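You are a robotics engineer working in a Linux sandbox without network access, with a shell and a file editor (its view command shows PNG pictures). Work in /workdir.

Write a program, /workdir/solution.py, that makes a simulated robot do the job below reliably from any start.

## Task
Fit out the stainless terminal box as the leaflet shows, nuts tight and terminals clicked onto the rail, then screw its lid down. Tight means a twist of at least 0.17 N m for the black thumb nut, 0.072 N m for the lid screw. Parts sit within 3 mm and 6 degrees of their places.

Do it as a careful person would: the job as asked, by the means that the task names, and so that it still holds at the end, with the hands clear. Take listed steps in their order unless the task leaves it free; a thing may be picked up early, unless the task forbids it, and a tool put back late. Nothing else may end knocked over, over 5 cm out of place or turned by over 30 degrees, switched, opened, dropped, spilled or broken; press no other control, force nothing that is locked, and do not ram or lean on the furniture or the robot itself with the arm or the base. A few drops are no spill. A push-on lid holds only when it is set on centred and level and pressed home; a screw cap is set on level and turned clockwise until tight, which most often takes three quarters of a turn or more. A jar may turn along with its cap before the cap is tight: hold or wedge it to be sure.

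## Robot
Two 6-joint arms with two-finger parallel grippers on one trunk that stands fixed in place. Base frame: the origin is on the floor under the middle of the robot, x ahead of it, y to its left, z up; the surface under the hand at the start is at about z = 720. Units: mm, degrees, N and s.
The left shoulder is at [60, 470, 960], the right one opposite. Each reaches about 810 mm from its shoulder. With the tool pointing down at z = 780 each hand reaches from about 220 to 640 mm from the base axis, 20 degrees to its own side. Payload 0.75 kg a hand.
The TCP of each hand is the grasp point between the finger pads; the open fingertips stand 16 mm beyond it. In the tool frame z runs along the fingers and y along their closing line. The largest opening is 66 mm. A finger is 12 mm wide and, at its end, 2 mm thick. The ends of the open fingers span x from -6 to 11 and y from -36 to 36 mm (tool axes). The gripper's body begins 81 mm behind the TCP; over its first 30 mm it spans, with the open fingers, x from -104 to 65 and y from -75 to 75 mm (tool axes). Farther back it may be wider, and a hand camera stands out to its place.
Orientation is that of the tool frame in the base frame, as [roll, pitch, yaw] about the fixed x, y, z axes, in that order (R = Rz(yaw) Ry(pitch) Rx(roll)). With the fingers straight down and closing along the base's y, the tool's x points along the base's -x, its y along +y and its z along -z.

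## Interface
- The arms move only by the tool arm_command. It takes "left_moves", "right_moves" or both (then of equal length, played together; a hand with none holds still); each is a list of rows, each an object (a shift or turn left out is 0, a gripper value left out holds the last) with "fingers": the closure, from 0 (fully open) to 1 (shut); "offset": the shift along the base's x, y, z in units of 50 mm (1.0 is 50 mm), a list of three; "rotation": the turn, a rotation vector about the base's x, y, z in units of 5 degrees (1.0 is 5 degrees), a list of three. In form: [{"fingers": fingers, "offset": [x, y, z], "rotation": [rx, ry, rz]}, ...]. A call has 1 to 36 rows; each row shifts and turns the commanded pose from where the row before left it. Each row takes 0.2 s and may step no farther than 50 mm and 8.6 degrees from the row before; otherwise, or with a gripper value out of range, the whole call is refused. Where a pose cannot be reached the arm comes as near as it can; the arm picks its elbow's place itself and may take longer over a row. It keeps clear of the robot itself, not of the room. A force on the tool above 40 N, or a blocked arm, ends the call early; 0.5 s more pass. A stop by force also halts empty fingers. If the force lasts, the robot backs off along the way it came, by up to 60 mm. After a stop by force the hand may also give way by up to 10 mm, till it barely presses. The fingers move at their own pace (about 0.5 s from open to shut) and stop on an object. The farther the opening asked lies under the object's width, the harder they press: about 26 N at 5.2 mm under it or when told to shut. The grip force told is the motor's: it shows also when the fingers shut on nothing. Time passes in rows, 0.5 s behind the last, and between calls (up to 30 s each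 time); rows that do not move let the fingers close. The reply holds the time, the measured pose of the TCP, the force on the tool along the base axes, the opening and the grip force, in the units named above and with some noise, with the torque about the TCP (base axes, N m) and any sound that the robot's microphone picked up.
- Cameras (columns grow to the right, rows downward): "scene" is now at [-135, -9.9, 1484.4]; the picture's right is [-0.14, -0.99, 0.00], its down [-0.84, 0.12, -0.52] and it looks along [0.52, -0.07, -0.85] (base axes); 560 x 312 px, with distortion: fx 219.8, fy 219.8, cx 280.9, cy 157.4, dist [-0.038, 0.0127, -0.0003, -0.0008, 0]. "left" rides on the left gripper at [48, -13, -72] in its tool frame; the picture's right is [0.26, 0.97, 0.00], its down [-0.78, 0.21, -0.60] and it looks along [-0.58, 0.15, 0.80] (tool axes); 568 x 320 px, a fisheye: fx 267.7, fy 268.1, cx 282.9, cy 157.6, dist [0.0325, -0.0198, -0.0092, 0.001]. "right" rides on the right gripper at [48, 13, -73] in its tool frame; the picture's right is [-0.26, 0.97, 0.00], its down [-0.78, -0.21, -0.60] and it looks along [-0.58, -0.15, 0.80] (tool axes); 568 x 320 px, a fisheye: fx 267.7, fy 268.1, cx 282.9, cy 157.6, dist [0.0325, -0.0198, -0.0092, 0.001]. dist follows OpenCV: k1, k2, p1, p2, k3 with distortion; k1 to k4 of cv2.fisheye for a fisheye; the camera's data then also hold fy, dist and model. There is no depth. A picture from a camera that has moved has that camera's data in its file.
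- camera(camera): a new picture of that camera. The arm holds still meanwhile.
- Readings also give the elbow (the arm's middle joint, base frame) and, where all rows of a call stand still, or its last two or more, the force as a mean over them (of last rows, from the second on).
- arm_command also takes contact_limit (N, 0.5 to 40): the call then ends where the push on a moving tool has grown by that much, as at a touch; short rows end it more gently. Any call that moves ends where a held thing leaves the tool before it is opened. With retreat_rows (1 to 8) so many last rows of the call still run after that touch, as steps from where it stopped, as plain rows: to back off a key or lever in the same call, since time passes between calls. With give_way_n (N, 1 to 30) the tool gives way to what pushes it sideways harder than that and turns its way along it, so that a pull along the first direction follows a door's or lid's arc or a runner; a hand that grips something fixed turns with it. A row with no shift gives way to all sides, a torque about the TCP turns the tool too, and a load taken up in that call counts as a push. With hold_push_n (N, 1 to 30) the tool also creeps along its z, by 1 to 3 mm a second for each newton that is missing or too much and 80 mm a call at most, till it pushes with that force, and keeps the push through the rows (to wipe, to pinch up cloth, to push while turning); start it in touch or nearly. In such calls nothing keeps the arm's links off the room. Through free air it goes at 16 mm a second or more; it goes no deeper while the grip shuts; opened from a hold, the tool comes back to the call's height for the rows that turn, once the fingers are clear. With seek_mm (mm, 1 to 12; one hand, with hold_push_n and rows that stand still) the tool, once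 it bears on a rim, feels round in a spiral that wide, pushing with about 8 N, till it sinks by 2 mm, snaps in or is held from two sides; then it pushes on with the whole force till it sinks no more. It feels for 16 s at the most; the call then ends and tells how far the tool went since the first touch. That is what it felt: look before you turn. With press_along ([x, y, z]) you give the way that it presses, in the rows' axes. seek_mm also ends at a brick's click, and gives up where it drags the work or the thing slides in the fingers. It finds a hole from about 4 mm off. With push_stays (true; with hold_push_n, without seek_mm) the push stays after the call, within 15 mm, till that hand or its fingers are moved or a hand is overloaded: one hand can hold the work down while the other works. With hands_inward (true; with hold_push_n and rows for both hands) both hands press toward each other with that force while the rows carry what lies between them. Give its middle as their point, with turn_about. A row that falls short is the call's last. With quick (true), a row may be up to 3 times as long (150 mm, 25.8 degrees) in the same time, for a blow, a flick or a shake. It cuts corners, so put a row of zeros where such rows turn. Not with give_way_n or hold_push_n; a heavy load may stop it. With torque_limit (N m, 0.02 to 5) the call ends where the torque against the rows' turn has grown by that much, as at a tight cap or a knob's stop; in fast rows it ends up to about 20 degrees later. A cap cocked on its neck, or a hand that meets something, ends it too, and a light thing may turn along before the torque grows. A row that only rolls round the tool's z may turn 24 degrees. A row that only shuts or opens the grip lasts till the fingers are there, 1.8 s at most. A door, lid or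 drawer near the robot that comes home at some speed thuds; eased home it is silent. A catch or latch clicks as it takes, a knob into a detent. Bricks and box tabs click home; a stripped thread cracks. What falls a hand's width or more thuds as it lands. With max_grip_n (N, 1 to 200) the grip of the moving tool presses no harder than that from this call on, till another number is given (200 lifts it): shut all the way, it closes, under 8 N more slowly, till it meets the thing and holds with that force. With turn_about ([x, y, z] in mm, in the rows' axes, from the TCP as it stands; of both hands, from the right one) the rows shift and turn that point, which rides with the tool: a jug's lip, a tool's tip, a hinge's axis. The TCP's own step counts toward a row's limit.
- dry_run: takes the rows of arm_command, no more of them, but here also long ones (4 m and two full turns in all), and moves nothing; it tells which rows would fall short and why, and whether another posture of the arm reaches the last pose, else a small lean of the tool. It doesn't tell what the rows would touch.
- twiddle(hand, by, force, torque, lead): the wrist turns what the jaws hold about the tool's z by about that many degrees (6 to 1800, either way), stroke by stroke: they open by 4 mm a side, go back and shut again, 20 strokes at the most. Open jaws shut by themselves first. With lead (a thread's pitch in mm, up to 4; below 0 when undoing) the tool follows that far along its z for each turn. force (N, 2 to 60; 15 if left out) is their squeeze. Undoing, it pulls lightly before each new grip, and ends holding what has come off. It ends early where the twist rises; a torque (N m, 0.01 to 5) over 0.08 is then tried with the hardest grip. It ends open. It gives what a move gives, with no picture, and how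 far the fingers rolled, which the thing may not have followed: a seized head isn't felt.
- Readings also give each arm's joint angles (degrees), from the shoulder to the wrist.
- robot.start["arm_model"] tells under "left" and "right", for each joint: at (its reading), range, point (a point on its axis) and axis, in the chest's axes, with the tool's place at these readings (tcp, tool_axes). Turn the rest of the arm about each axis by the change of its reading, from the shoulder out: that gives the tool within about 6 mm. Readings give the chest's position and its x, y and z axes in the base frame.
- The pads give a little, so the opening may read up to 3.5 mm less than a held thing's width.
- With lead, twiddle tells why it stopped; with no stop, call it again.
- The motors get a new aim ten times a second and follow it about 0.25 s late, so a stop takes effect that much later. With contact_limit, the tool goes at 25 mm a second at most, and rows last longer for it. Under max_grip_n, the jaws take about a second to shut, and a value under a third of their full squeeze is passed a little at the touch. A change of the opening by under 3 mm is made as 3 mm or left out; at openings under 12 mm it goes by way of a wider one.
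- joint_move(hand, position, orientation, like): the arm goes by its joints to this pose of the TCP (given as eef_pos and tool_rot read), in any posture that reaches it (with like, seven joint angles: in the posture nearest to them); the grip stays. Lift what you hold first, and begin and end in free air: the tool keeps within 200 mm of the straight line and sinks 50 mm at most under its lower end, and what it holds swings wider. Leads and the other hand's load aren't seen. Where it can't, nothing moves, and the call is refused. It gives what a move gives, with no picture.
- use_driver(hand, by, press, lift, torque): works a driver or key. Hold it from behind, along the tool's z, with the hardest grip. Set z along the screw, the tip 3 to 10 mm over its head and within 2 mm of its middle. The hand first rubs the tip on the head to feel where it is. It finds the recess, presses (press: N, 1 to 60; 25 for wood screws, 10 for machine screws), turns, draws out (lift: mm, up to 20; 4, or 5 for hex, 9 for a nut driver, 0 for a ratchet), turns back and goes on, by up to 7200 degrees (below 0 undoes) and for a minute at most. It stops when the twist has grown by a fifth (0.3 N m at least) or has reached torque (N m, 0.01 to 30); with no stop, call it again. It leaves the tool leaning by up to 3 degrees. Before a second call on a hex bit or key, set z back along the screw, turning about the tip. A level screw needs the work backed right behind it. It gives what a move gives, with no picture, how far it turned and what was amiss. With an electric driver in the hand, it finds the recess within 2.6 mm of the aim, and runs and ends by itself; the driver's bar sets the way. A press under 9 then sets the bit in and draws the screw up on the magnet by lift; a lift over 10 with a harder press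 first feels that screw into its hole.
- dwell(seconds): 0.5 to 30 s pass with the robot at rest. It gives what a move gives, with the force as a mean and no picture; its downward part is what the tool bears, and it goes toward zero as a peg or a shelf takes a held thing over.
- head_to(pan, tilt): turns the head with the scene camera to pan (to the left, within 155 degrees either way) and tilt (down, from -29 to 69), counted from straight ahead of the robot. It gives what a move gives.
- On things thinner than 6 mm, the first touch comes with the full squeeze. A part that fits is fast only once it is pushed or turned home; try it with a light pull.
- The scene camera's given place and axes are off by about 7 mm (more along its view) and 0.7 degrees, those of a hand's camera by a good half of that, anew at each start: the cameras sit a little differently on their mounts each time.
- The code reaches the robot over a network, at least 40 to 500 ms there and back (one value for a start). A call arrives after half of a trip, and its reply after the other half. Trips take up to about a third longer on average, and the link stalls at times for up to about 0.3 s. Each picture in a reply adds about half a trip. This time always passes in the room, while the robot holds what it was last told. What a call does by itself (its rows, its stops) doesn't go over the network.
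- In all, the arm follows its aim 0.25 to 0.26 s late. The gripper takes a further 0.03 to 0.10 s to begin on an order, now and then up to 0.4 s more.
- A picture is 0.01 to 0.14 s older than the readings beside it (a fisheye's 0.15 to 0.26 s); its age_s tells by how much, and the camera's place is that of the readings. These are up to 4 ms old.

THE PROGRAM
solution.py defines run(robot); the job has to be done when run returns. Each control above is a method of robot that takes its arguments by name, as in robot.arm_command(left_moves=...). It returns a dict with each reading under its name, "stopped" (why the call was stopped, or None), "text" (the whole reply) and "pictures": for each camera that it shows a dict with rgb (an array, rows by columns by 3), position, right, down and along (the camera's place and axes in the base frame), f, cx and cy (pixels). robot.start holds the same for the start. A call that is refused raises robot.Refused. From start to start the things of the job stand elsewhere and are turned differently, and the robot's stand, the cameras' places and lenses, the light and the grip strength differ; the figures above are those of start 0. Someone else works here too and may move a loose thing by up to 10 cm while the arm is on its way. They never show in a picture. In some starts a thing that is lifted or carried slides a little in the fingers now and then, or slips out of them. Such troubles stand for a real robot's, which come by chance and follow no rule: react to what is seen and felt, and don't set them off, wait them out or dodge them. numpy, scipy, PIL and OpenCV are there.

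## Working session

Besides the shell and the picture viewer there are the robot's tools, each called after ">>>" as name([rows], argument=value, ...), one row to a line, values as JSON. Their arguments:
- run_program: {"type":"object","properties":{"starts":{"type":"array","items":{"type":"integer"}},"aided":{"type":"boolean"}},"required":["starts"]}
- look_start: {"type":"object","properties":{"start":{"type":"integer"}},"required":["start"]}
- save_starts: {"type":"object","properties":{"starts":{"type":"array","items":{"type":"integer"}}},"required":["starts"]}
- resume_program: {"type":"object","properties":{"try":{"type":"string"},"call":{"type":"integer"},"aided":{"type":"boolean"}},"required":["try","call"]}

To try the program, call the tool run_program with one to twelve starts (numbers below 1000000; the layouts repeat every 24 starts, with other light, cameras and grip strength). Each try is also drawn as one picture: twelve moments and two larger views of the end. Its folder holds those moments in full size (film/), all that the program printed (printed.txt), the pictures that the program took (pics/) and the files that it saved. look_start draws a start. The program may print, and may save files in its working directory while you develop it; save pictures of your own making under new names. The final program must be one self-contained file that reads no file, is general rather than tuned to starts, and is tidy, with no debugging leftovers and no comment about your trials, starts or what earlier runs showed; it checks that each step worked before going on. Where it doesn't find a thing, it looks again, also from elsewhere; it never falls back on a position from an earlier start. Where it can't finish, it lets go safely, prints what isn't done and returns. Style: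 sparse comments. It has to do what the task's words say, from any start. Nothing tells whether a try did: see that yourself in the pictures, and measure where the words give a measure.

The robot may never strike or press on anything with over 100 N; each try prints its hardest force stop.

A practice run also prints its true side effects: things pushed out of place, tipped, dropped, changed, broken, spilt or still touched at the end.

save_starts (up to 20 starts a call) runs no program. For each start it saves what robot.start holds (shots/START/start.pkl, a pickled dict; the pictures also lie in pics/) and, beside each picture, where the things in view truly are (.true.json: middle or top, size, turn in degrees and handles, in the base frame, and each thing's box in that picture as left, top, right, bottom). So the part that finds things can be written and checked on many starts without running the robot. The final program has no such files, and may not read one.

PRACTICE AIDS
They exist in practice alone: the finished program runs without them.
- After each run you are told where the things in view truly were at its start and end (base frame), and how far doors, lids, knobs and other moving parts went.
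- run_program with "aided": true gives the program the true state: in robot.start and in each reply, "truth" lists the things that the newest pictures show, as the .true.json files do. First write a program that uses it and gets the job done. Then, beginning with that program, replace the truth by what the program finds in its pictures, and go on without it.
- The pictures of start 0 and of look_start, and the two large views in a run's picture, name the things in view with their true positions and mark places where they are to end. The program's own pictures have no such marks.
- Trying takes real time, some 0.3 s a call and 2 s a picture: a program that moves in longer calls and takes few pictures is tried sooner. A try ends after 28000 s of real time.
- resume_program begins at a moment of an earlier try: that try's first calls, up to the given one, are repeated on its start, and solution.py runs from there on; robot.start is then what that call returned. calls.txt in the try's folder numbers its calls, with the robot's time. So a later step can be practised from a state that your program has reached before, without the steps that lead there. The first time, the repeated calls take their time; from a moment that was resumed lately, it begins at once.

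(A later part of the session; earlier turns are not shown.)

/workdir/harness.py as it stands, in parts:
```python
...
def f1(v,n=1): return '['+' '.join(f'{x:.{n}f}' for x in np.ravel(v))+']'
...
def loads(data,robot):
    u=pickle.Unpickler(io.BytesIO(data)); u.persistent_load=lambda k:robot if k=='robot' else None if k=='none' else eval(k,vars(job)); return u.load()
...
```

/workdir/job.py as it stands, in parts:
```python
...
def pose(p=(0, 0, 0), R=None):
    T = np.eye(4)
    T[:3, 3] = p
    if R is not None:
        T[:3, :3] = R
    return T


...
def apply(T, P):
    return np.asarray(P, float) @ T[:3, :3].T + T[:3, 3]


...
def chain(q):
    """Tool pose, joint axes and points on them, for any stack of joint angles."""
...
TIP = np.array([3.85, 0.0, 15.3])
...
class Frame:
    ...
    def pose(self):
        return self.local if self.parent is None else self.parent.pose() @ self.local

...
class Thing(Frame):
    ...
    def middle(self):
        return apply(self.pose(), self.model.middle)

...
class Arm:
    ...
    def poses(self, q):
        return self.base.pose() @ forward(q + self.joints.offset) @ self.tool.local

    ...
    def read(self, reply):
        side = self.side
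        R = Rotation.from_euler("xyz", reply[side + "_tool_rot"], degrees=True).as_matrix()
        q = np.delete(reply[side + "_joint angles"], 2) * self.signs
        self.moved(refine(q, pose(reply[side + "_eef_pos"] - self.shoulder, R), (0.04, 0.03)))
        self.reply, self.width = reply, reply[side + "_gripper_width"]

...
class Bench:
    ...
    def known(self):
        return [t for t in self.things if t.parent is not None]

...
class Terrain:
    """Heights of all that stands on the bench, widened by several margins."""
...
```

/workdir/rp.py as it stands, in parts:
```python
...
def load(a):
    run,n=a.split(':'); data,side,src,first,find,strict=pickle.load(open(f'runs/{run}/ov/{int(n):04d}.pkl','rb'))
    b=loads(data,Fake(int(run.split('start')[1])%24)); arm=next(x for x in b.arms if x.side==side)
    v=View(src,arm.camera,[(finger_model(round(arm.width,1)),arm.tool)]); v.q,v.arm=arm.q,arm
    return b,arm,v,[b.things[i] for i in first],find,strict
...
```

```bash
cd /workdir && cat src/e_arm.py harness.py dev.py
```

```text
# ---------------------------------------------------------------- one arm

class Trouble(Exception):
    """A step did not go as it should."""


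def finger_solids():
    tip = [(-1.2, 0, 15.3), (8.9, 0, 15.3), (8.9, 1, 15.3), (-1.2, 1, 15.3)]
    waist = [(-17.2, 4.3, -30), (17.7, 4.3, -30), (17.7, 22, -30), (-12, 22, -30)]
    root = [(-24.5, 7, -55), (-22, 30, -56), (21, 8, -75), (23, 29, -78), (-22, 9.5, -76), (-22, 30, -76)]
    knuckle = [(17.5 + 9 * np.cos(a), y, -48.7 + 9 * np.sin(a)) for a in np.radians([-60, -20, 20, 60, 100]) for y in (4.5, 30)]
    flank = 0.45 * np.array(tip[2]) + 0.55 * np.array(waist[2])
    return [(np.array(tip + waist + [flank]), [(0, 1), (0, 4), (2, 8)]), (np.array(waist + root + knuckle), [])]


@lru_cache(maxsize=8)
def finger_model(width):
    return Model([Solid((P + (0, width / 2, 0)) * (1, side, 1), edges) for P, edges in finger_solids() for side in SIGNS], step=1)


def camera_pose(picture):
    u, _, v = np.linalg.svd(np.c_[picture["right"], picture["down"], picture["along"]])
    return pose(picture["position"], u @ v)


class Joints(Frame):
    """The chain of joints; its errors are the offsets of their readings."""

    def __init__(self, belief, base):
        super().__init__(belief, base, doubt=spread(1.5, 0.6, 0.6, 3, 2.5, 3))
        self.q, self.offset = np.zeros(6), np.zeros(6)

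    def set(self, q):
        self.q, self.local = q, forward(q + self.offset)

    def correct(self, step):
        self.offset = self.offset + step
        self.set(self.q)

    def freedom(self):
        return joint_jacobian(self.q + self.offset)


class Arm:
    """Drives soft joints with friction: a joint stays put until its aim has left a band round it."""

    SAG = np.array([0, 0.135, 0.14, 0.7, 0.42, 0])
    BAND = np.array([0.2, 0.65, 0.42, 0.15, 0.14, 0.3])
    STIFFNESS = np.array([1.3, 3.6, 3.8, 1.0, 1.75, 0.45])
    JITTER = np.array([0.08, 0.2, 0.3, 0.12, 0.12, 0.2])
    SLACK = spread(0.3, 0.07)

    def __init__(self, robot, belief, world, side):
        self.robot, self.side = robot, side
        start, left = robot.start, side == "left"
        model = start["arm_model"][side]
        chest = np.array(start["chest position"])
        self.shoulder = chest + model["point"][1]
        self.signs = np.array([-1, 1, 1, -1, 1, -1]) if left else np.ones(6)
        self.home = np.array([35 if left else -35, -25, 105, 0, 85, 0.0])
        picture = start["pictures"][side]
        self.nominal_mount = inv(pose(chest + model["tcp"], np.transpose(model["tool_axes"]))) @ camera_pose(picture)
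        self.base = Frame(belief, world, pose(self.shoulder), spread(2.5, 0.35))
        self.joints = Joints(belief, self.base)
        self.tool = Frame(belief, self.joints, doubt=self.SLACK)
        self.camera = Frame(belief, self.tool, self.nominal_mount, spread(2.7, 0.45))
        self.held, self.grasp, self.load, self.holding_width, self.sightings = None, None, 0.0, 0.0, 0
        self.lag = np.c_[np.zeros(6), self.BAND]
        self.lag_doubt = np.array([np.diag([0.15, 0.3 * b]) ** 2 for b in self.BAND])
        self.read(start)
        self.aim = self.q + self.sag(self.q)
        self.opening, self.anchored, self.sounds = 66.0, False, ""

    @property
    def q(self):
        return self.joints.q

    def pose(self):
        return self.tool.pose()

    def poses(self, q):
        return self.base.pose() @ forward(q + self.joints.offset) @ self.tool.local

    def solve(self, T):
        return backward(inv(self.base.pose()) @ T @ inv(self.tool.local)) - self.joints.offset

    def read(self, reply):
        side = self.side
        R = Rotation.from_euler("xyz", reply[side + "_tool_rot"], degrees=True).as_matrix()
        q = np.delete(reply[side + "_joint angles"], 2) * self.signs
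        self.moved(refine(q, pose(reply[side + "_eef_pos"] - self.shoulder, R), (0.04, 0.03)))
        self.reply, self.width = reply, reply[side + "_gripper_width"]

    def moved(self, q):
        """The part of the tool's error that no offset explains changes with the posture."""
        keep = np.exp(-np.abs(q - self.q).max() / 40)
        P, slot = self.tool.belief.P, self.tool.slot
        P[slot] *= keep
        P[:, slot] *= keep
        self.tool.loosen((1 - keep ** 2) * self.SLACK)
        self.tool.local = nudge(np.eye(4), keep * gap(self.tool.local, np.eye(4)))
        self.joints.set(q)

    def picture(self):
        picture = self.robot.camera(camera=self.side)["pictures"][self.side]
        self.moved(refine(self.q, shift(*-self.shoulder) @ camera_pose(picture) @ inv(self.nominal_mount), (0.04, 0.01)))
        return picture

    def torques(self, q, force, point):
        """Joint torques (N m) with which the tool puts out a force at a point of its own frame."""
        T, axes, points = chain(q)
        return np.cross(axes, apply(T, point) - points) @ force / 1000

    def sag(self, q):
        T, axes, points = chain(q)
        masses = [(1, 0.8, 0.3 * points[1] + 0.7 * points[2]), (2, 0.74, 0.45 * points[2] + 0.55 * points[3]),
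                  (4, 0.3, apply(T, (0, 0, -150))), (5, 0.6, apply(T, (-24, 0, -100)))]
        weight = sum(m * np.cross(axes, c - points)[:, 2] * (np.arange(6) <= j) for j, m, c in masses) * 9.81e-3
        return self.SAG * weight + self.lag[:, 0] + self.torques(q, 9.81 * self.load * EZ, TIP) / self.STIFFNESS

    def rows(self, aims, openings):
        rows, last = [], self.aim
        for aim, opening in zip(aims, openings):
            for n in range(1, 60):
                T = forward(np.linspace(last, aim, n + 1))
                steps = np.array([gap(b, a) for a, b in zip(T, T[1:])])
                if (np.linalg.norm(steps.reshape(-1, 2, 3), axis=2) < (49, 8.4)).all():
                    break
            fingers = float(np.clip(1 - opening / 66, 0, 1))
            rows += [{"offset": (d[:3] / 50).tolist(), "rotation": (d[3:] / 5).tolist(), "fingers": fingers} for d in steps]
            last = aim
        return rows

    def send(self, aims, openings, **options):
        aims = np.array(aims)
        if not np.isfinite(aims).all():
            raise Trouble("a pose is out of reach")
        aims = np.clip(aims, (-174, -103, CRANK + 6, -174, -104, -174), (174, 69.9, 177, 174, 125, 174))
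        rows, self.opening = self.rows(aims, openings), openings[-1]
        for i in range(0, len(rows), 36):
            reply = self.robot.arm_command(**{self.side + "_moves": rows[i:i + 36]}, **options)
            self.read(reply)
            self.sounds += " ".join(line for line in reply["text"].lower().splitlines() if "heard" in line)
            if reply["stopped"] or "now the measured one" in reply["text"]:
                self.aim, self.anchored = self.q, False
                raise Trouble(reply["stopped"] or "the arm fell short")
            self.anchored &= "out of reach" not in reply["text"]
        self.aim = aims[-1]

    def follow(self, path, rest=0, push=None, learn=False, jaws=None, **options):
        """Leads the joints along a path, putting out a push; jaws = (n, opening) works the fingers after n postures."""
        start = at = self.q
        aims, way = [self.aim], np.zeros(6)
        for q, force in zip(path, np.broadcast_to(0 if push is None else push, (len(path), 3))):
            way = np.sign(q - at) * ((np.abs(q - at) > 0.06) | (way * (q - at) > 0))
            at = np.where(way, q, at)
            extra = self.torques(at, force, TIP) / self.STIFFNESS
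            aims.append(at + self.sag(at) + extra + np.where(way, way, np.clip(extra / self.BAND, -1, 1)) * self.lag[:, 1])
        n, opening = jaws or (0, self.opening)
        aims = aims[1:n + 1] + aims[n if jaws else 1:] + aims[-1:] * rest
        self.send(aims, [self.opening] * n + [opening] * (len(aims) - n), **options)
        self.lag_doubt[:, 0, 0] += min(0.14, 0.015 + 0.003 * np.abs(self.q - start).max()) ** 2
        if learn and self.anchored:
            self.learn(way * (way * (self.q - start) > 0.04), way)

    def learn(self, went, way):
        """Sag and friction of each joint, from how far it came to rest behind its aim in free air."""
        behind = self.aim - self.q - self.sag(self.q)
        if (np.abs(behind) > self.lag[:, 1] + 1.8).any():
            self.anchored = False
            return
        for j in range(6):
            h = np.array([1.0, way[j] or np.sign(behind[j])])
            miss = behind[j] - h[1] * self.lag[j, 1]
            if went[j] or miss * h[1] > 0:
                P = self.lag_doubt[j]
                gain = P @ h / (h @ P @ h + self.JITTER[j] ** 2)
                self.lag[j] += gain * np.clip(miss, -0.8, 0.8)
                self.lag_doubt[j] = P - np.outer(gain, h @ P) + np.diag([0, 0.01 ** 2])
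        self.lag = np.c_[np.clip(self.lag[:, 0], -1, 1), np.clip(self.lag[:, 1], 0.5 * self.BAND, 1.7 * self.BAND)]

    def anchor(self):
        """In free air, makes the robot's commanded pose the one that is reckoned with here."""
        aim = self.q + self.sag(self.q)
        T = forward(aim)
        try:
            self.read(self.robot.joint_move(hand=self.side, position=(T[:3, 3] + self.shoulder).tolist(), like=list(self.reply[self.side + "_joint angles"]),
                                            orientation=Rotation.from_matrix(T[:3, :3]).as_euler("xyz", degrees=True).tolist()))
        except self.robot.Refused:
            return
        self.aim, self.anchored = aim, True

    def straight(self, T, step=14.0):
        """Joint path along a straight line, eased at both ends."""
        here = self.pose()
        d = gap(T, here)
        n = int(max(np.linalg.norm(d[:3]) / step, np.linalg.norm(d[3:]) / 6)) + 1
        n += n > 1
        return self.solve(np.array([nudge(here, d * f) for f in (1 - np.cos(np.arange(1, n + 1) * np.pi / n)) / 2]))

    def line(self, T, step=14.0, **options):
        self.follow(self.straight(T, step), **options)

    def miss(self, T, point, tolerance):
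        return gap(T @ pose(point), self.pose() @ pose(point)) / tolerance

    def toward(self, T, point, tolerance):
        """A posture at about T that leaves the coarser joints alone where it can."""
        miss, choices = self.miss(T, point, tolerance), []
        J = lever(self.pose()[:3, :3] @ point) @ both(self.base.pose()[:3, :3]) @ self.joints.freedom() / tolerance[:, None]
        for free in ([3, 4, 5], [0, 3, 4, 5], [1, 3, 4, 5], [0, 1, 3, 4, 5], [0, 2, 3, 4, 5], list(range(6))):
            A, step = J[:, free], np.zeros(6)
            step[free] = np.linalg.solve(A.T @ A + 0.05 * np.eye(len(free)), A.T @ miss)
            choices.append((np.sum((miss - J @ step) ** 2) + np.sum((0.6 * A * self.JITTER[free]) ** 2), step))
        return self.q + min(choices, key=lambda c: c[0])[1]

    def settle(self, T, across=0.8, height=1.5, angle=1.5, point=TIP, tries=4, learn=True, push=None):
        """Corrects the pose by the readings, and tells whether it is within the tolerances."""
        tolerance = np.array([across, across, height, *np.broadcast_to(angle, 3)])
        urge = np.zeros(6)
        for _ in range(tries):
            if np.abs(self.miss(T, point, tolerance)).max() < 1:
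                return True
            start = self.q
            step = self.toward(T, point, tolerance) - start
            urge *= urge * step > 0
            self.follow([start + step + urge], learn=learn, push=push)
            urge += 0.35 * self.BAND * np.sign(step) * (np.abs(step) > 0.06) * ((self.q - start) * step < 0.4 * step ** 2)
        return np.abs(self.miss(T, point, tolerance)).max() < 1

    def jaws(self, opening, **options):
        self.send([self.aim], [opening], **options)

    def snapped(self):
        return "snap" in self.sounds or "click" in self.sounds
"""Development only: logging, overlays, saved states, watchdog."""
import os,sys,time,threading,pickle,io,traceback
import numpy as np, cv2
import job, dev
from job import *
T0=time.time(); LOG=None; R=None
def say(*a):
    LOG.write(f"{R.n} {R.t:.0f} "+' '.join(str(x) for x in a)+'\n'); LOG.flush()
def f1(v,n=1): return '['+' '.join(f'{x:.{n}f}' for x in np.ravel(v))+']'
class Spy:
    def __init__(s,robot,n=0): s.r=robot; s.start=robot.start; s.Refused=robot.Refused; s.n=n; s.t=0; s.rec=[]; s.pics=0; s.side=None
    def __getattr__(s,name):
        fn=getattr(s.r,name)
        def call(**k):
            if time.time()-T0>s.limit: raise SystemExit('time limit')
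            s.n+=1
            try: o=fn(**k)
            except s.Refused as e: say('REFUSED',name,str(e)[:200]); raise
            s.t=o.get('time',s.t); s.pics+=name=='camera'
            if name=='camera' and o.get('truth'):
                tr=o['truth']['things'] if isinstance(o['truth'],dict) else o['truth']
                tr=[u for u in tr if u['foot_top_z'][0]>721 and 'driver' not in u['name']]
                if tr: say('  TRUE',' | '.join(f"{u['name'][-9:]} {f1(u['centre'],0)} y{u['yaw']:.0f} t{u['tilt']}" for u in tr))
            if name!='camera':
                t=o.get('text','')
                extra=[l for l in t.split('\n') if l and not any(l.startswith(p) for p in ('time','left_','right_','chest','head','left joints','right joints')) and 'joints allow' not in l and 'stops so far' not in l]
                if extra or o.get('stopped'): say('  TEXT',name,o.get('stopped'),' / '.join(extra)[:400])
            return o
        return call
SHARED={id(v):k for k,v in vars(job).items() if isinstance(v,Kind)}
SHARED.update({id(v.model):k+'.model' for k,v in vars(job).items() if isinstance(v,Kind)})
def dumps(b):
    f=io.BytesIO(); p=pickle.Pickler(f); p.persistent_id=lambda o:'robot' if o is b.robot else 'none' if o is getattr(b,'view',0) else SHARED.get(id(o)); 
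    for v in b.lenses.values():
        for k in ('grid','blind'): v.__dict__.pop(k,None)
        v.image=v.rgb=v.source=None
    p.dump(b); return f.getvalue()
def loads(data,robot):
    u=pickle.Unpickler(io.BytesIO(data)); u.persistent_load=lambda k:robot if k=='robot' else None if k=='none' else eval(k,vars(job)); return u.load()
def save(b,tag=''):
    open(f'state_{R.n}.pkl','wb').write(dumps(b)); say('STATE',R.n,tag)
def wrap_method(cls,name,after=None,before=None):
    fn=getattr(cls,name)
    def w(self,*a,**k):
        if before: before(self,*a,**k)
        try: r=fn(self,*a,**k)
        except Trouble as e:
            if not getattr(e,'told',0): say('TROUBLE in',name,':',e); e.told=1
            raise
        if after: after(r,self,*a,**k)
        return r
    setattr(cls,name,w)
def lean(T): return f'{np.degrees(np.arcsin(T[2,0])):.0f}'
DUMPS=[0]
def install():
    study=Bench.study
    def st(b,view,first,find):
        t=time.process_time(); data=dumps(b); was={id(u) for u in b.known()}; dev.tracks()
        r=study(b,view,first,find)
        new=[f'+{u}{f1(u.middle(),0)}' for u in b.known() if id(u) not in was]+[f'-{u}' for u in b.things if id(u) in was and u.parent is None]
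        h=view.arm.held
        say(f'  look {view.arm.side[0]} {time.process_time()-t:.1f}s',dev.tracks()[:200],*new,('inhand '+f1(gap(h.local,inv(view.arm.grasp.tool)))) if h else '')
        cv2.imwrite(f'ov/{R.n:04d}.jpg',dev.draw(view,b),[cv2.IMWRITE_JPEG_QUALITY,80])
        if (ALL or not all(r.get(u) for u in first) or any(x[0]=='-' for x in new)) and DUMPS[0]<(400 if ALL else 40):
            DUMPS[0]+=1; pickle.dump((data,view.arm.side,view.source,[b.things.index(u) for u in first],find),open(f'ov/{R.n:04d}.pkl','wb'))
        return r
    Bench.study=st
    init=View.__init__
    def vi(s,picture,*a,**k): init(s,picture,*a,**k); s.source=picture if s.rgb is not None and not isinstance(s,dict) else None
    View.__init__=vi
    send=Arm.send
    def sd(a,aims,*x,**k):
        q0=a.q
        try: send(a,aims,*x,**k)
        finally: R.rec.append((R.n,a.side,q0,np.array(aims[-1]),a.q,a.sag(a.q),a.lag.copy(),a.reply[a.side+'_ft_force'],a.reply[a.side+'_torque'],a.width,a.opening,a.load,len(aims)))
    Arm.send=sd
    wrap_method(Arm,'line',lambda r,a,T,*x,**k:say('   line',f1(gap(a.pose(),T))))
    wrap_method(Arm,'settle',lambda r,a,T,*x,**k:say('   settle',r,f1(gap(a.pose(),T))))
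    wrap_method(Arm,'jaws',lambda r,a,o,**k:say(f'   jaws {o:.1f} -> {a.width} {a.reply[a.side+"_grip_force"]}N'))
    wrap_method(Handler,'go',lambda r,b,a,q,*x,**k:say('  go',a.side[0],f1(q,0),f1(gap(a.pose(),a.poses(q)))))
    wrap_method(Handler,'pick',before=lambda b,t,m:say(f' PICK {t} {f1(t.middle(),0)} {m.arm.side} cost {m.cost:.1f} lean {lean(t.pose()@m.twin@m.grasp.approach)} w {m.grasp.width:.0f} final {m.final} square {m.grasp.square}'))
    wrap_method(Handler,'set_down',before=lambda b,a,p:say(f' SET {f1(p[:3,3],0)} lean {lean(p@a.grasp.tool)}'))
    wrap_method(Job,'lower',lambda r,b,a,s,to,*x,**k:say(f'  lower to {to:.1f}: {r} h {b.height(a.held,s):.1f}',f1(gap(a.held.pose(),s.pose()@a.twin))))
    wrap_method(Job,'wiggle',lambda r,b,a,s,*x,**k:say(f'  wiggle {x}: h {b.height(a.held,s):.1f}',f1(gap(a.held.pose(),s.pose()@a.twin))))
    wrap_method(Handler,'agreement',lambda r,b,v,s:(say('  calib',v[0].arm.side,f1(r,2)),dev.tracks()))
    wrap_method(Handler,'peer',lambda r,b,p,*a:say(f' PEER {f1(p,0)} {r}'))
    wrap_method(Handler,'glance',lambda r,b,*a:say('  glance',dev.tracks()))
    wrap_method(Handler,'sweep',lambda r,b,t,l:say(f' SWEPT {t}',t.last_seen,t.parent is not None),lambda b,t,l:say(f' SWEEP {t}',f1(t.middle(),0)))
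    wrap_method(Handler,'slide',lambda r,b,a,T,w,p,k:say(' SLID',f1(w,0),f1(gap(a.pose(),pose(w)@T))))
    wrap_method(Job,'free_screws',lambda r,b:say('DONE free_screws',*[f1(t.middle(),0) for t in b.screws if t.parent]),lambda b:say('STEP free_screws'))
    attempt=Job.attempt
    def at(b,step,tries=8):
        def guarded():
            try: step()
            except Trouble as e:
                if not getattr(e,'told',0): say('TROUBLE',e)
                raise
            except Exception: say('TROUBLE Error',traceback.format_exc()[-900:]); raise
        return attempt(b,guarded,tries)
    Job.attempt=at
    for n in ('fetch','search','calibrate','locate','recover','lift_clear'): wrap_method(Handler,n)
    for n in ('insert',): wrap_method(Job,n)
    wrap_method(Job,'press',lambda r,b,a,f:say(f'  press {f}: {a.snapped()}'))
    wrap_method(Job,'check',lambda r,b,a,t,s:say(f'  CHECK {t}',f1(gap(t.within(s.frame),s.local))))
    for n in [n for n in vars(Job) if n.startswith(('fit_','start_','tighten_'))]:
        wrap_method(Job,n,lambda r,b,*a,n=n:(say('DONE',n,*a,'lags',*[f1(u.lag[:,0],2) for u in b.arms]),save(b)),lambda b,*a,n=n:say('STEP',n,*a))
    hs=job.held_screw
    def hs2(v,*a): r=hs(v,*a); say(f'  held_screw {r[1]:.1f}'); cv2.imwrite(f'ov/{R.n:04d}.jpg',np.ascontiguousarray(v.rgb[::-1,::-1,::-1])); return r
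    job.held_screw=hs2
    rs=job.resemblance
    def rs2(*a): r=rs(*a); say(f'  RESEMBLE {r:.2f}'); return r
    job.resemblance=rs2
    wrap_method(Arm,'anchor',lambda r,a:say('   anchor',a.anchored))
    bs=job.best_stroke
    def bs2(*a): r=bs(*a); say(f' STROKE {r[1].side} cost {r[0]:.1f} span {r[3]-r[4]} gcost {r[2].cost} lean {lean(r[2].tool)}'); return r
    job.best_stroke=bs2
    stroke=Job.stroke
    def st2(b,arm,path,bear,twist):
        n=len(R.rec); r=stroke(b,arm,path,bear,twist); u=[x for x in R.rec[n:] if x[10]==0][-1]; T=arm.poses(u[4])
        say(f'   stroke lim {twist:.2f} {r} tw {np.dot(u[8],T[:3,2]):.3f} Mz {u[8][2]:.3f} lag6 {(u[3]-u[4])[5]:.2f} w {u[9]} at {np.abs(path-u[4]).sum(1).argmin()}/{len(path)-1} low {corner(arm,T):.1f} back {corner(arm,arm.pose()):.1f}'); return r
    Job.stroke=st2
    wrap_method(Handler,'straddle',lambda r,b,a,s,g:say(f'  STRADDLE corner {corner(a,a.pose()):.1f} screw in tool',f1(gap(s.within(a.tool),inv(g.tool)))))
    wrap_method(Handler,'gauge',lambda r,b,a:say('  GAUGE',f1(gap(a.held.local,inv(a.grasp.tool))),f'insert lean {np.degrees(np.arcsin(a.grasp.tool[2,0])):.0f}'))
    wrap_method(Handler,'drag',lambda r,b,t:say(f' DRAGGED {t} to',f1(t.last_seen,0)),lambda b,t:say(f' DRAG {t}',f1(t.middle(),0)))
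    wrap_method(Handler,'review',lambda r,b,t,c:say(f' REVIEWED {t}',t.parent and f1(t.middle(),0)))
    wrap_method(Handler,'make_room',lambda r,b,t,*a:say(f' MAKE ROOM {t} {r}'))
    wrap_method(Job,'survey',lambda r,b:(say('missing',[str(u) for u in b.things if u.parent is None],dev.compare(b,dev.truth(START%24))),save(b,'surveyed')))
def corner(a,T): return apply(T,[(x,y*a.width/2,15.3) for x in (-1.2,8.9) for y in SIGNS])[:,2].min()-720
ALL=False
def main(robot,task,limit=1500,state=None,all_looks=False):
    global LOG,R,ALL,START
    ALL=all_looks
    t=threading.Timer(limit+200,lambda:os._exit(3)); t.daemon=True; t.start()
    os.makedirs('ov',exist_ok=True); LOG=open('log.txt','w'); R=Spy(robot,int(state.split('_')[-1][:-4]) if state else 0); R.limit=limit
    install(); n=int(os.getcwd().split('start')[-1].split('_')[0]); b=None; START=n
    try:
        b=loads(open('/workdir/runs/'+state,'rb').read(),R) if state else Job(R)
        task(b,n)
    except BaseException as e:
        say(traceback.format_exc()[-1500:]); print('ENDED:',repr(e)[:200])
        if b: save(b,'at the end')
    finally:
        t.cancel(); pickle.dump(R.rec,open('rec.pkl','wb')); print(f'calls {R.n} pics {R.pics} robot {R.t:.0f}s real {time.time()-T0:.0f}s cpu {time.process_time():.0f}s')
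import pickle,time
from data import *
def draw(view,bench,z=2,flip=True):
    im=cv2.resize(view.rgb[...,::-1],None,fx=z,fy=z,interpolation=cv2.INTER_CUBIC)
    items=[(t.model,t,bench.screens(view,t)) for t in bench.known() if view.faces(t)]+[(m,f,[]) for m,f in view.screens[:1]]
    for m,f,sc in items:
        P,D,o=edge_points(view,m,f.pose(),sc)
        for u,s in zip(view.project(apply(f.pose(),P)),o): cv2.circle(im,tuple(np.round(((u+.5)*z-.5)*16).astype(int)),8,(0,0,255) if s else (0,255,255),-1,cv2.LINE_AA,4)
    return np.ascontiguousarray(im[::-1,::-1]) if view.fisheye and flip else im
class Fake:
    def __init__(s,n): s.start=pickle.load(open(f'/workdir/shots/{n}/start.pkl','rb'))
    def camera(s,camera): return {'pictures':{camera:s.next}}
def feed(b,arm,p):
    b.robot.next=p; arm.moved(backward(shift(*-arm.shoulder)@camera_pose(p)@inv(arm.nominal_mount)))
NAME={'mounting plate':'mounting plate','terminal rail':'rail','cable entry':'cable entry','stainless lid':'lid','black thumb nut':'thumb nut','fuse terminal':'red terminal','end stop':'white terminal','stainless case':'box'}
def compare(b,tr):
    out=[]
    for t in tr:
        n=NAME.get(t['name'],t['name']); c=[u for u in b.known() if str(u)==n]
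        if not c: out.append(f'MISS {n}{t["centre"]}'); continue
        u=min(c,key=lambda u:np.linalg.norm(u.middle()-t['centre'])); d=np.linalg.norm((u.middle()-t['centre']))
        if d>5: out.append(f'{n}{t["centre"]} off {d:.0f}')
    return out
import job
FITS=[]
_obs=job.Fit.__init__
def _fit(s,view,T,points,*a,**k):
    _obs(s,view,T,points,*a,**k); FITS.append((s.quality,s.oddness,len(points[0]),s.d))
job.Fit.__init__=_fit
_track=job.track
TRACKS=[]
def _tr(view,frame,model,*a,**k):
    FITS.clear(); r=_track(view,frame,model,*a,**k)
    if FITS:
        f=max(FITS,key=lambda f:f[0]-.004*f[1]); TRACKS.append(f"{str(frame)[:5] if hasattr(frame,'kind') else 'fing'}{'' if r else '!'} {f[0]:.2f}/{f[1]:.0f}/{f[2]}")
    FITS.clear(); return r
job.track=_tr
def tracks():
    s=' '.join(TRACKS); TRACKS.clear(); return s
```

```bash
cd /workdir && awk '$1>=232 && $1<=275' runs/022_start82/log.txt | cut -c1-260; cat src/g_scene.py
```

```text
233 614   go r [58 43 93 70 21 86] [-1.1 -0.2 -1.1 -0.2 0.0 -0.1]
234 614   TRUE ing plate [465 51 739] y-90 t0 | inal rail [464 50 749] y-90 t0 |  terminal [464 102 759] y90 t0 |  terminal [298 58 755] y62 t90
234 614   look r 0.2s grey  0.78/3/143 box 1.00/1/33 thumb 0.70/2/46 inhand [-1.8 -0.2 -0.5 -0.1 0.0 0.1]
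235 616    line [-0.1 0.7 1.0 -0.0 -0.2 -0.2]
235 616    settle True [-0.1 0.7 1.0 -0.0 -0.2 -0.2]
236 617    line [0.4 1.1 1.9 0.3 -0.2 -0.1]
237 620    jaws 59.0 -> 58.8 0.0N
238 622    line [-1.2 -0.8 -3.9 -0.5 0.4 -0.1]
239 622   TRUE ing plate [465 51 739] y-90 t0 | inal rail [464 50 749] y-90 t0 |  terminal [464 102 759] y90 t0
239 622   look r 0.6s fing 0.99/0/170 grey  0.92/0/149 box 0.96/1/45 thumb 0.94/1/77 
239 622  PICK grey terminal [295 65 726] left cost 15.2 lean 40 w 48 final False square True
241 637   go l [-46 29 124 -100 25 -42] [-1.1 0.1 -0.8 0.1 -0.0 -0.0]
242 637   TRUE ing plate [465 51 739] y-90 t0 | inal rail [464 50 749] y-90 t0 |  terminal [464 102 759] y90 t0
242 637   look l 0.5s fing 1.00/1/170 grey  0.89/0/162 box 0.90/1/57 mount 1.00/0/32 
243 639    jaws 59.0 -> 58.8 0.1N
244 641    line [1.0 1.3 -1.0 0.1 -0.3 -0.4]
244 641    settle True [1.0 1.3 -1.0 0.1 -0.3 -0.4]
245 643    line [-0.2 2.1 0.4 0.1 -0.2 -0.2]
246 644    settle True [0.5 -0.2 1.0 -0.1 -0.5 0.6]
247 646    jaws 0.0 -> 46.9 32.9N
248 647    line [-0.9 1.2 -3.3 0.4 0.1 -0.2]
248 647  SET [373 273 720] lean -50
250 658   go l [-9 39 108 -52 65 148] [-0.0 -0.3 -0.4 0.2 0.1 -0.1]
251 658   TRUE ing plate [465 51 739] y-90 t0 | inal rail [464 50 749] y-90 t0 |  terminal [464 102 759] y90 t0 |  terminal [379 269 767] y60 t1
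251 658   look l 0.5s grey  0.86/2/105 box 0.90/1/120 lid s 0.83/2/56 inhand [-0.1 0.3 0.1 -1.1 0.4 -0.3]
252 665   TEXT arm_command stopped in row 3 (left hand): the force on the tool passed its limit at 40 N (the readings are from after the stop); the commanded pose is now the measured one stopped in row 3 (left hand): the force on the tool passed its limit at 4
252 665 TROUBLE in line : stopped in row 3 (left hand): the force on the tool passed its limit at 40 N (the readings are from after the stop); the commanded pose is now the measured one
254 668    anchor True
255 669    jaws 0.0 -> 46.8 33.3N
255 669  SET [256 2 720] lean -50
256 674   go l [-50 43 99 -76 47 130] [-0.0 0.4 0.0 -0.3 -0.2 -0.1]
257 674   TRUE ing plate [465 51 739] y-90 t0 | inal rail [464 50 749] y-90 t0 |  terminal [464 102 759] y90 t0 |  terminal [259 -1 767] y59 t2
257 674   look l 0.4s grey  0.67/5/109 box 0.85/1/60 drive 0.80/1/88 thumb 0.73/2/116 blue  0.93/2/76 white 0.82/2/149 red t 1.00/0/21 inhand [-0.8 0.2 -0.5 -1.4 0.3 -1.1]
258 677    line [0.5 1.2 -0.5 0.0 -0.2 0.0]
258 677    settle True [0.5 1.2 -0.5 0.0 -0.2 0.0]
259 678    line [1.4 -0.7 2.1 -0.1 -0.1 -0.1]
260 679    jaws 59.0 -> 58.8 0.0N
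261 681    line [-0.3 1.7 -3.7 0.5 0.0 -0.4]
262 681   TRUE ing plate [465 51 739] y-90 t0 | inal rail [464 50 749] y-90 t0 |  terminal [464 102 759] y90 t0
262 681   look l 0.9s fing 0.98/0/170 grey  0.87/2/144 box 0.89/1/106 drive 0.75/1/67 thumb 0.76/1/113 blue  0.85/1/64 white 0.74/2/85 blue  0.98/1/50 cable 0.95/1/68 thumb 0.74/2/69 
262 681 STEP fit_terminal 1
262 681  PICK grey terminal [256 -0 737] left cost 3.4 lean 10 w 48 final True square True
263 692   go l [-63 39 85 -13 50 -114] [1.3 -1.1 0.8 -0.1 -0.3 -0.5]
264 692   TRUE ing plate [465 51 739] y-90 t0 | inal rail [464 50 749] y-90 t0 |  terminal [464 102 759] y90 t0
264 692   look l 0.6s fing 0.98/1/170 grey  0.89/1/140 box 0.97/2/201 thumb 0.84/0/89 
265 694    jaws 59.0 -> 58.8 0.0N
266 696    line [0.2 -0.8 0.6 0.0 -0.2 0.2]
266 696    settle True [0.2 -0.8 0.6 0.0 -0.2 0.2]
267 698    line [0.1 -1.5 1.2 -0.3 -0.1 0.1]
268 699    settle True [0.3 0.6 0.4 0.5 -0.5 0.1]
269 701    jaws 0.0 -> 46.8 32.2N
270 702    line [-1.3 1.8 -5.0 0.5 0.3 -0.2]
271 710 in guarded
271 710 STATE 271 at the end


# ---------------------------------------------------------------- the bench and all that is on it

class Bench:
    """What is known of the work: keeps the things' poses up with the pictures."""

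    def __init__(self, robot):
        self.robot, self.belief = robot, Belief()
        self.world = Frame(self.belief)
        self.arms = [Arm(robot, self.belief, self.world, side) for side in ("right", "left")]

        def make(kind, colour, count=1):
            return [Thing(self.belief, kind, colour) for _ in range(count)]

        (self.box,), (self.leaflet,) = make(BOX, "steel"), make(LEAFLET, "pale")
        (self.plate,), (self.rail,), (self.lid,) = make(PLATE, "orange"), make(RAIL, "steel"), make(LID, "steel")
        (self.strip,), (self.stand,) = make(STRIP, "pale"), make(STAND, "pale")
        self.terminals = [Thing(self.belief, TERMINAL, colour) for colour in ROW]
        self.nuts, self.entries, self.screws = make(NUT, "black", 2), make(ENTRY, "black", 2), make(SCREW, "steel", 7)
        self.fixtures = [self.box, self.leaflet, self.stand, self.strip]
        self.parts = [self.plate, self.lid, self.rail] + self.terminals + self.entries + self.nuts + self.screws
        self.things = self.fixtures + self.parts
        self.hints = []

    def known(self):
        return [t for t in self.things if t.parent is not None]

    def screens(self, view, thing):
        return view.screens + [(t.model, t) for t in self.known() if t is not thing and view.faces(t)]

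    def snap(self, arm):
        view = View(arm.picture(), arm.camera, [(finger_model(round(arm.width, 1)), arm.tool)])
        view.q, view.arm = arm.q, arm
        return view

    def look(self, arm, first=(), find=False):
        """Takes a picture with a hand's camera; tells for each thing in sight whether it was where expected."""
        return self.study(self.snap(arm), first, find)

    def check_fingers(self, view):
        fingers, tool = view.screens[0]
        if view.arm.held is None and view.arm.width > 25:
            track(view, tool, fingers, [], 0.6)

    def study(self, view, first, find):
        self.view = view
        self.check_fingers(view)
        things = [t for t in self.known() if t is not self.leaflet and view.faces(t) and view.distance(t.middle()) < 420 + t.model.radius
                  and not (t.kind is NUT and t.fitted or t.kind is SCREW and t.parent is not self.world)]
        seen = {}
        for thing in sorted(things, key=lambda t: (first.index(t) if t in first else len(first), view.distance(t.middle()) / t.model.radius))[:None if find else 8]:
            seen[thing] = self.follow(view, thing, thing in first and find)
        if find or any(t.parent is None for t in seen):
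            self.discover(view)
        return seen

    def follow(self, view, thing, closely):
        """Tracks a thing; a loose one that does not look as it should is forgotten."""
        screens = self.screens(view, thing)
        if thing in (self.strip, self.stand):
            thing.loosen(spread(0.7, 0.7, 0.2, 0, 0, 0.3))
        if thing.parent is not self.world or thing in self.fixtures:
            return track(view, thing, thing.model, screens, 0.36 if thing.colour in ("steel", "black") else 0.55)
        for slack, least in ((0.1, 0.55), (5, 0.45))[closely:]:
            doubt = spread(slack, slack, 0, 0, 0, min(12, 40 * slack / thing.model.radius))
            thing.loosen(doubt)
            quality = track(view, thing, thing.model, screens, least, keep=5)
            if quality:
                break
            thing.loosen(-doubt)
        clarity = thing.kind.clarity
        if (quality or 0) < 0.8 * clarity:
            likeness = self.likeness(view, thing)
            if closely and quality is False or likeness is not None and likeness + (quality or 0.45 * clarity) < 1.33 * clarity:
                thing.forget()
                return False
        if quality:
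            self.inspect(view, thing)
        return quality

    def hidden(self, view, but=None):
        masks = [view.silhouette(t.model, t.pose()) for t in self.known() if t is not but and view.faces(t)]
        return view.blind | grow(sum(masks, np.zeros(view.blind.shape)) > 0, 2)

    def likeness(self, view, thing):
        """How well the thing's colour fills its silhouette and no more; None where much of it is hidden."""
        shape, shown = view.silhouette(thing.model, thing.pose()) > 0.5, ~self.hidden(view, thing)
        if (shape & shown).sum() < max(25, 0.6 * shape.sum()) or not view.inside(view.project(thing.middle())):
            return None
        evidence, rim = view.evidence(thing.colour) * shown, grow(shape, int(2 + np.sqrt(shape.sum()) / 9)) & ~shape
        return evidence[shape].sum() / ((shape & shown).sum() + evidence[rim].sum()) + 0.15 * (thing.colour == "steel")

    def shade(self, view, thing):
        """Notes how light a pale terminal is that lies flat; the lightest of them is the white one."""
        shape = ~grow(view.silhouette(thing.model, thing.pose()) < 0.5, 1) & ~view.blind
        light = np.percentile(view.tones[0][..., 2][shape], 65) if shape.any() else 0.0
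        if light > 0.05 and abs(thing.pose()[2, 0]) > 0.9:
            thing.shades.append(light)
        pale = [t for t in self.terminals if t.colour in PALE and not t.fitted]
        white = max(pale, key=lambda t: np.percentile(t.shades, 75) if t.shades else 0.42 + 0.02 * (t.colour == "white"))
        for t in pale:
            t.colour = PALE[t is white]

    def inspect(self, view, thing):
        """Gathers what the outline does not tell: grey or white, and which end is which."""
        if thing.colour in PALE:
            self.shade(view, thing)
        if thing.kind.spot:
            point, channel = thing.kind.spot
            U = view.project(apply(thing.pose(), [point, apply(spin(z=180), point)]))
            if view.inside(U).all() and not view.blind[tuple(U.round().astype(int).T[::-1])].any():
                here, there = (cv2.getRectSubPix(view.tones[0][..., channel].copy(), (3, 3), tuple(u)).min() for u in U)
                thing.votes += (there - here) * 300 / view.distance(thing.middle())
                if thing.votes < 0:
                    thing.local, thing.votes = thing.local @ spin(z=180), -thing.votes

    def off_bench(self, view):
        """The pixels outside the mat's outline, and those that show the robot's trunk."""
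        mat = np.zeros(view.blind.shape, np.uint8)
        if view.tones[1].any():
            cv2.fillConvexPoly(mat, cv2.convexHull(cv2.findNonZero(view.tones[1].astype(np.uint8))), 1)
        rays = view.rays(view.grid[::4, ::4])
        trunk = np.isfinite(TRUNK.entry(view.eye.pose()[:3, 3], rays.reshape(-1, 3))).reshape(rays.shape[:2])
        return (mat == 0) | (cv2.resize(trunk.astype(np.uint8), tuple(view.size)) > 0)

    def discover(self, view, among=None, reach=520):
        """Looks for the things whose place is unknown."""
        beyond = self.off_bench(view)
        hidden = beyond | self.hidden(view)
        for colours in (["orange"], ["green"], ["blue"], ["red"], ["steel", "black", "grey", "white"]):
            evidence = {c: view.evidence(c) for c in colours}
            for _ in range(2):
                before, strange = hidden, []
                for centre, blob in blobs(evidence[colours[0]], hidden, 14):
                    missing = [t for t in among or self.parts if t.parent is None and t.colour in colours]
                    place = view.on_level(centre, TABLE + 5)
                    if missing and view.distance(place) < reach and (blob & ~hidden).sum() > 0.6 * blob.sum():
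                        if self.name_blob(view, missing, evidence, hidden, centre, blob):
                            hidden = beyond | self.hidden(view)
                        elif (grow(blob, 1) & hidden).sum() < 0.3 * blob.sum():
                            strange.append((colours, place, blob.sum() * (view.distance(place) / view.f[0]) ** 2))
                if hidden is before:
                    break
            self.hints += strange

    def suspects(self, thing):
        """Places where something like this thing showed without being made out, the likeliest first."""
        area = np.prod(np.sort(np.ptp(thing.model.corners, axis=0))[1:])
        places = np.array([p for colours, p, size in self.hints if thing.colour in colours and 0.12 * area < size < 2.5 * area]).reshape(-1, 3)
        for other in self.known():
            places = places[other.model.depth(apply(inv(other.pose()), places)) > 14]
        places, found = places[on_bench(self.box.pose(), places, -10)], []
        while len(places) and len(found) < 5:
            near = np.linalg.norm(places - places[:, None], axis=2) < 15 + thing.model.radius
            found.append(places[near[near.sum(1).argmax()]].mean(0))
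            places = places[~near[near.sum(1).argmax()]]
        return found

    def name_blob(self, view, missing, evidence, hidden, centre, blob):
        light = np.percentile(view.tones[0][..., 2][blob], 60)
        scale = view.f[0] / view.distance(view.on_level(centre, TABLE))
        best = (0.0, None, None)
        for kind, colour in {t.kind: t.colour for t in missing}.items():
            size = blob.sum() / (kind.model.radius * scale) ** 2
            if size < 0.12 or size > 7 or (light > -0.05 if colour == "black" else light < -0.55 and colour in PALE):
                continue
            if kind is SCREW and (grow(blob, 1) & hidden).sum() > 0.08 * blob.sum():
                continue
            seeds = [centre]
            if size > 2.6 and kind.model.radius < 40 or not blob[tuple(centre.round().astype(int)[::-1])]:
                seeds.append(np.array(cv2.minMaxLoc(cv2.distanceTransform(blob.astype(np.uint8), cv2.DIST_L2, 3))[3], float))
            for seed in seeds:
                score, T = recognise(view, kind, evidence[colour], hidden, seed, blob.sum())
                best = max(best, (score + 0.25 * (1 - kind.clarity), T, kind), key=lambda b: b[0])
        score, T, kind = best
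        if score < 0.72:
            return False
        place = apply(T, kind.model.middle)
        self.settle(view, min((t for t in missing if t.kind is kind), key=lambda t: 130 if t.last_seen is None else np.linalg.norm(t.last_seen - place)), T)
        return True

    def settle(self, view, thing, T):
        """Enters a thing that rests on the table about at T."""
        thing.reset(view.eye, inv(view.eye.pose()) @ T, spread(0, 0))
        thing.attach(self.world, spread(4, 4, 20, 5, 5, 5))
        thing.pin(thing.local, 1e3, 1e3, 0.15, 0.2, 0.2, 1e3)
        if track(view, thing, thing.model, self.screens(view, thing), 0.4, search=thing.model.radius > 40) or thing.colour in PALE:
            self.inspect(view, thing)

    def overview(self, picture, widen=1.0):
        """Finds the large things in a picture from the head: the box, its neighbours, then the loose ones."""
        view = View(picture, Frame(self.belief, self.world, camera_pose(picture), spread(5, 0.6)))
        blank = View({**picture, "rgb": cv2.morphologyEx(view.rgb, cv2.MORPH_CLOSE, np.ones((13, 13), np.uint8))}, view.eye)
        areas = [(self.box, (480, 0), -90, (55, 60, 3)), (self.leaflet, (220, 0), 0, (28, 45, 6)),
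                 (self.strip, (80, -265), -90, (10, 10, 2)), (self.stand, (0, -385), 0, (10, 10, 2))]
        for thing, place, yaw, size in areas:
            if thing.parent is None and (thing is self.box or self.box.parent):
                x, y = np.add(place, 0 if thing is self.box else self.box.pose()[:2, 3])
                a, b, c = np.multiply(size, widen)
                thing.reset(self.world, shift(x, y, TABLE) @ spin(z=yaw), spread(a, b, 0.1, 0.05, 0.05, c))
                if not track(blank if thing is self.leaflet else view, thing, thing.model, self.screens(view, thing), 0.35, budget=40000):
                    thing.forget()
                elif thing in (self.strip, self.stand):
                    thing.loosen(spread(6, 6, 0, 0, 0, 2))
        self.discover(view, self.parts[:3], 2000)
        return view
```

```bash
cd /workdir && cat > t1.py <<'E'
import pickle,numpy as np,harness
from job import *
from harness import loads,f1
b=loads(open('runs/022_start82/state_271.pkl','rb').read(),None)
rec=pickle.load(open('runs/022_start82/rec.pkl','rb'))
arm=b.arms[1]
for r in rec:
    if 249<=r[0]<=254:
        T=arm.poses(r[4]); print(r[0],r[1],'q0',f1(r[2]),'aim',f1(r[3]),'q',f1(r[4]),'F',r[7],'tip',f1(apply(T,TIP)), r[-1])
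        P=apply(T,Terrain.POINTS+np.outer(Terrain.SLIDE,[0,r[9],0])); i=P[:,2].argsort(); j=[k for k in i if Terrain.CLASS[k]==2][:3]; print('   lowest body',f1(P[j],0), 'joints',f1(apply(arm.base.pose(),chain(r[4])[2]),0))
for t in b.known(): print(t,f1(t.middle(),0))
E
python t1.py; ls runs/022_start82/ov | sed -n 1,200p | tr '\n' ' ' | cut -c1-900; grep -n "TEXT" runs/022_start82/log.txt | cut -c1-500
```

```text
250 left q0 [-49.8 36.0 117.9 -106.4 22.4 -39.4] aim [-8.3 38.7 107.4 -52.2 65.1 148.4] q [-8.7 39.1 108.0 -51.8 65.0 147.9] F [-3.6, -0.1, 2.9] tip [372.6 272.0 761.8] 44
   lowest body [446 344 764 422 358 764 398 372 764] joints [62 471 961 62 471 961 294 435 1157 456 411 905 456 411 905 456 411 905]
252 left q0 [-8.9 39.0 107.9 -51.8 65.1 147.6] aim [-8.4 43.3 105.3 -52.5 64.4 150.6] q [-8.0 41.0 106.4 -52.8 67.3 149.7] F [1.9, 1.5, 4.8] tip [374.5 270.7 760.3] 3
   lowest body [401 370 758 425 356 758 449 342 758] joints [62 471 961 62 471 961 301 437 1149 462 415 896 462 415 896 462 415 896]
253 left q0 [-8.0 41.0 106.4 -52.8 67.3 149.7] aim [-7.9 32.6 107.8 -51.4 71.3 144.9] q [-8.0 33.3 107.5 -51.3 70.7 144.7] F [4.0, -1.0, -4.6] tip [377.9 270.3 809.6] 5
   lowest body [404 370 808 428 356 808 452 342 809] joints [62 471 961 62 471 961 274 441 1179 462 415 947 462 415 947 462 415 947]
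box [461 55 757]
leaflet [779 18 846]
driver stand [464 -330 832]
screw strip [543 -209 727]
mounting plate [460 55 739]
lid [613 428 738]
rail [460 55 749]
green terminal [460 107 759]
grey terminal [301 -291 726]
grey terminal [461 93 802]
blue terminal [378 -259 726]
blue terminal [362 -117 726]
red terminal [299 -217 726]
green terminal [371 -332 726]
white terminal [298 -135 726]
cable entry [237 -306 737]
cable entry [619 -203 737]
thumb nut [241 -183 734]
thumb nut [328 -29 734]
lid screw [480 -94 723]
lid screw [499 -246 723]
lid screw [620 -403 723]
lid screw [473 202 723]
0021.jpg 0023.jpg 0025.jpg 0028.jpg 0030.jpg 0033.jpg 0036.jpg 0039.jpg 0043.jpg 0045.jpg 0047.jpg 0050.jpg 0053.jpg 0061.jpg 0063.jpg 0066.jpg 0073.jpg 0078.jpg 0080.jpg 0089.jpg 0094.jpg 0097.jpg 0105.jpg 0107.jpg 0114.jpg 0116.jpg 0123.jpg 0126.jpg 0140.jpg 0143.jpg 0152.jpg 0152.pkl 0153.jpg 0158.jpg 0161.jpg 0170.jpg 0175.jpg 0182.jpg 0187.jpg 0190.jpg 0199.jpg 0204.jpg 0207.jpg 0218.jpg 0223.jpg 0223.pkl 0226.jpg 0234.jpg 0239.jpg 0242.jpg 0251.jpg 0257.jpg 0262.jpg 0264.jpg 
206:183 485   TEXT arm_command None heard: snap
296:252 665   TEXT arm_command stopped in row 3 (left hand): the force on the tool passed its limit at 40 N (the readings are from after the stop); the commanded pose is now the measured one stopped in row 3 (left hand): the force on the tool passed its limit at 40 N (the readings are from after the stop); the commanded pose is now the measured one
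```

View /workdir/runs/022_start82/ov/0251.jpg

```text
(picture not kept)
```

```bash
cd /workdir && awk '$1>=195 && $1<=233' runs/022_start82/log.txt | grep -v "   line\|   settle" | cut -c1-230
```

```text
195 515    jaws 0.0 -> 46.8 33.0N
196 516  SET [295 46 726] lean -10
198 527   go r [64 53 61 6 56 -30] [-3.7 -4.1 -2.3 -0.7 0.1 0.7]
199 527   TRUE ing plate [465 51 739] y-90 t0 | inal rail [464 50 749] y-90 t0 |  terminal [464 102 759] y90 t0 |  terminal [296 55 755] y98 t91
199 527   look r 0.4s grey  0.84/1/176 box 0.92/0/95 rail 0.59/0/17 lid 0.95/0/68 inhand [1.0 -0.0 -0.9 0.5 0.0 0.2]
202 532    jaws 59.0 -> 58.8 0.0N
204 534   TRUE ing plate [465 51 739] y-90 t0 | inal rail [464 50 749] y-90 t0 |  terminal [464 102 759] y90 t0
204 534   look r 0.7s fing 0.99/1/170 grey  0.81/0/171 box 0.91/2/200 mount! 0.45/2/54 rail 0.84/0/68 lid 0.95/1/103 
204 534  PICK grey terminal [295 63 726] left cost 15.1 lean 40 w 48 final False square True
206 549   go l [-46 30 123 -100 25 -42] [0.5 -0.7 -0.2 0.0 0.2 -0.1]
207 549   TRUE ing plate [465 51 739] y-90 t0 | inal rail [464 50 749] y-90 t0 |  terminal [464 102 759] y90 t0
207 549   look l 0.4s fing 1.00/1/170 grey  0.89/0/144 box 0.90/1/54 mount 1.00/0/26 
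208 552    jaws 59.0 -> 58.8 0.0N
214 560    jaws 0.0 -> 46.8 32.9N
215 561  SET [373 273 720] lean -50
217 572   go l [-9 39 108 -52 65 148] [1.7 -1.2 0.4 -0.4 0.1 0.3]
218 572   TRUE ing plate [465 51 739] y-90 t0 | inal rail [464 50 749] y-90 t0 |  terminal [464 102 759] y90 t0 |  terminal [380 268 768] y60 t0
218 572   look l 0.4s grey  0.81/2/112 box 0.98/2/128 lid s 0.72/2/59 inhand [-0.9 0.2 -0.5 -1.0 0.6 -0.4]
221 578    jaws 59.0 -> 58.8 0.1N
223 580   TRUE ing plate [465 51 739] y-90 t0 | inal rail [464 50 749] y-90 t0 |  terminal [464 102 759] y90 t0
223 580   look l 0.8s fing 0.93/1/170 grey  0.78/3/144 box 0.88/2/206 lid s 0.60/1/53 thumb 0.87/1/55 -grey terminal 
223 580  PICK grey terminal [543 -336 726] right cost 30.4 lean 40 w 48 final False square True
225 594   go r [-6 47 84 47 63 56] [0.3 1.0 -1.1 -0.1 0.2 0.5]
226 594   TRUE ing plate [465 51 739] y-90 t0 | inal rail [464 50 749] y-90 t0 |  terminal [464 102 759] y90 t0
226 594   look r 0.6s fing 0.98/0/169 grey  0.88/0/150 drive 0.66/7/144 green 0.89/2/131 grey  0.87/0/102 red t 0.84/0/16 
227 596    jaws 59.0 -> 58.8 0.0N
230 602    jaws 0.0 -> 46.8 32.8N
231 603  SET [295 46 726] lean 40
233 614   go r [58 43 93 70 21 86] [-1.1 -0.2 -1.1 -0.2 0.0 -0.1]
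```

View /workdir/runs/022_start82/ov/0223.jpg

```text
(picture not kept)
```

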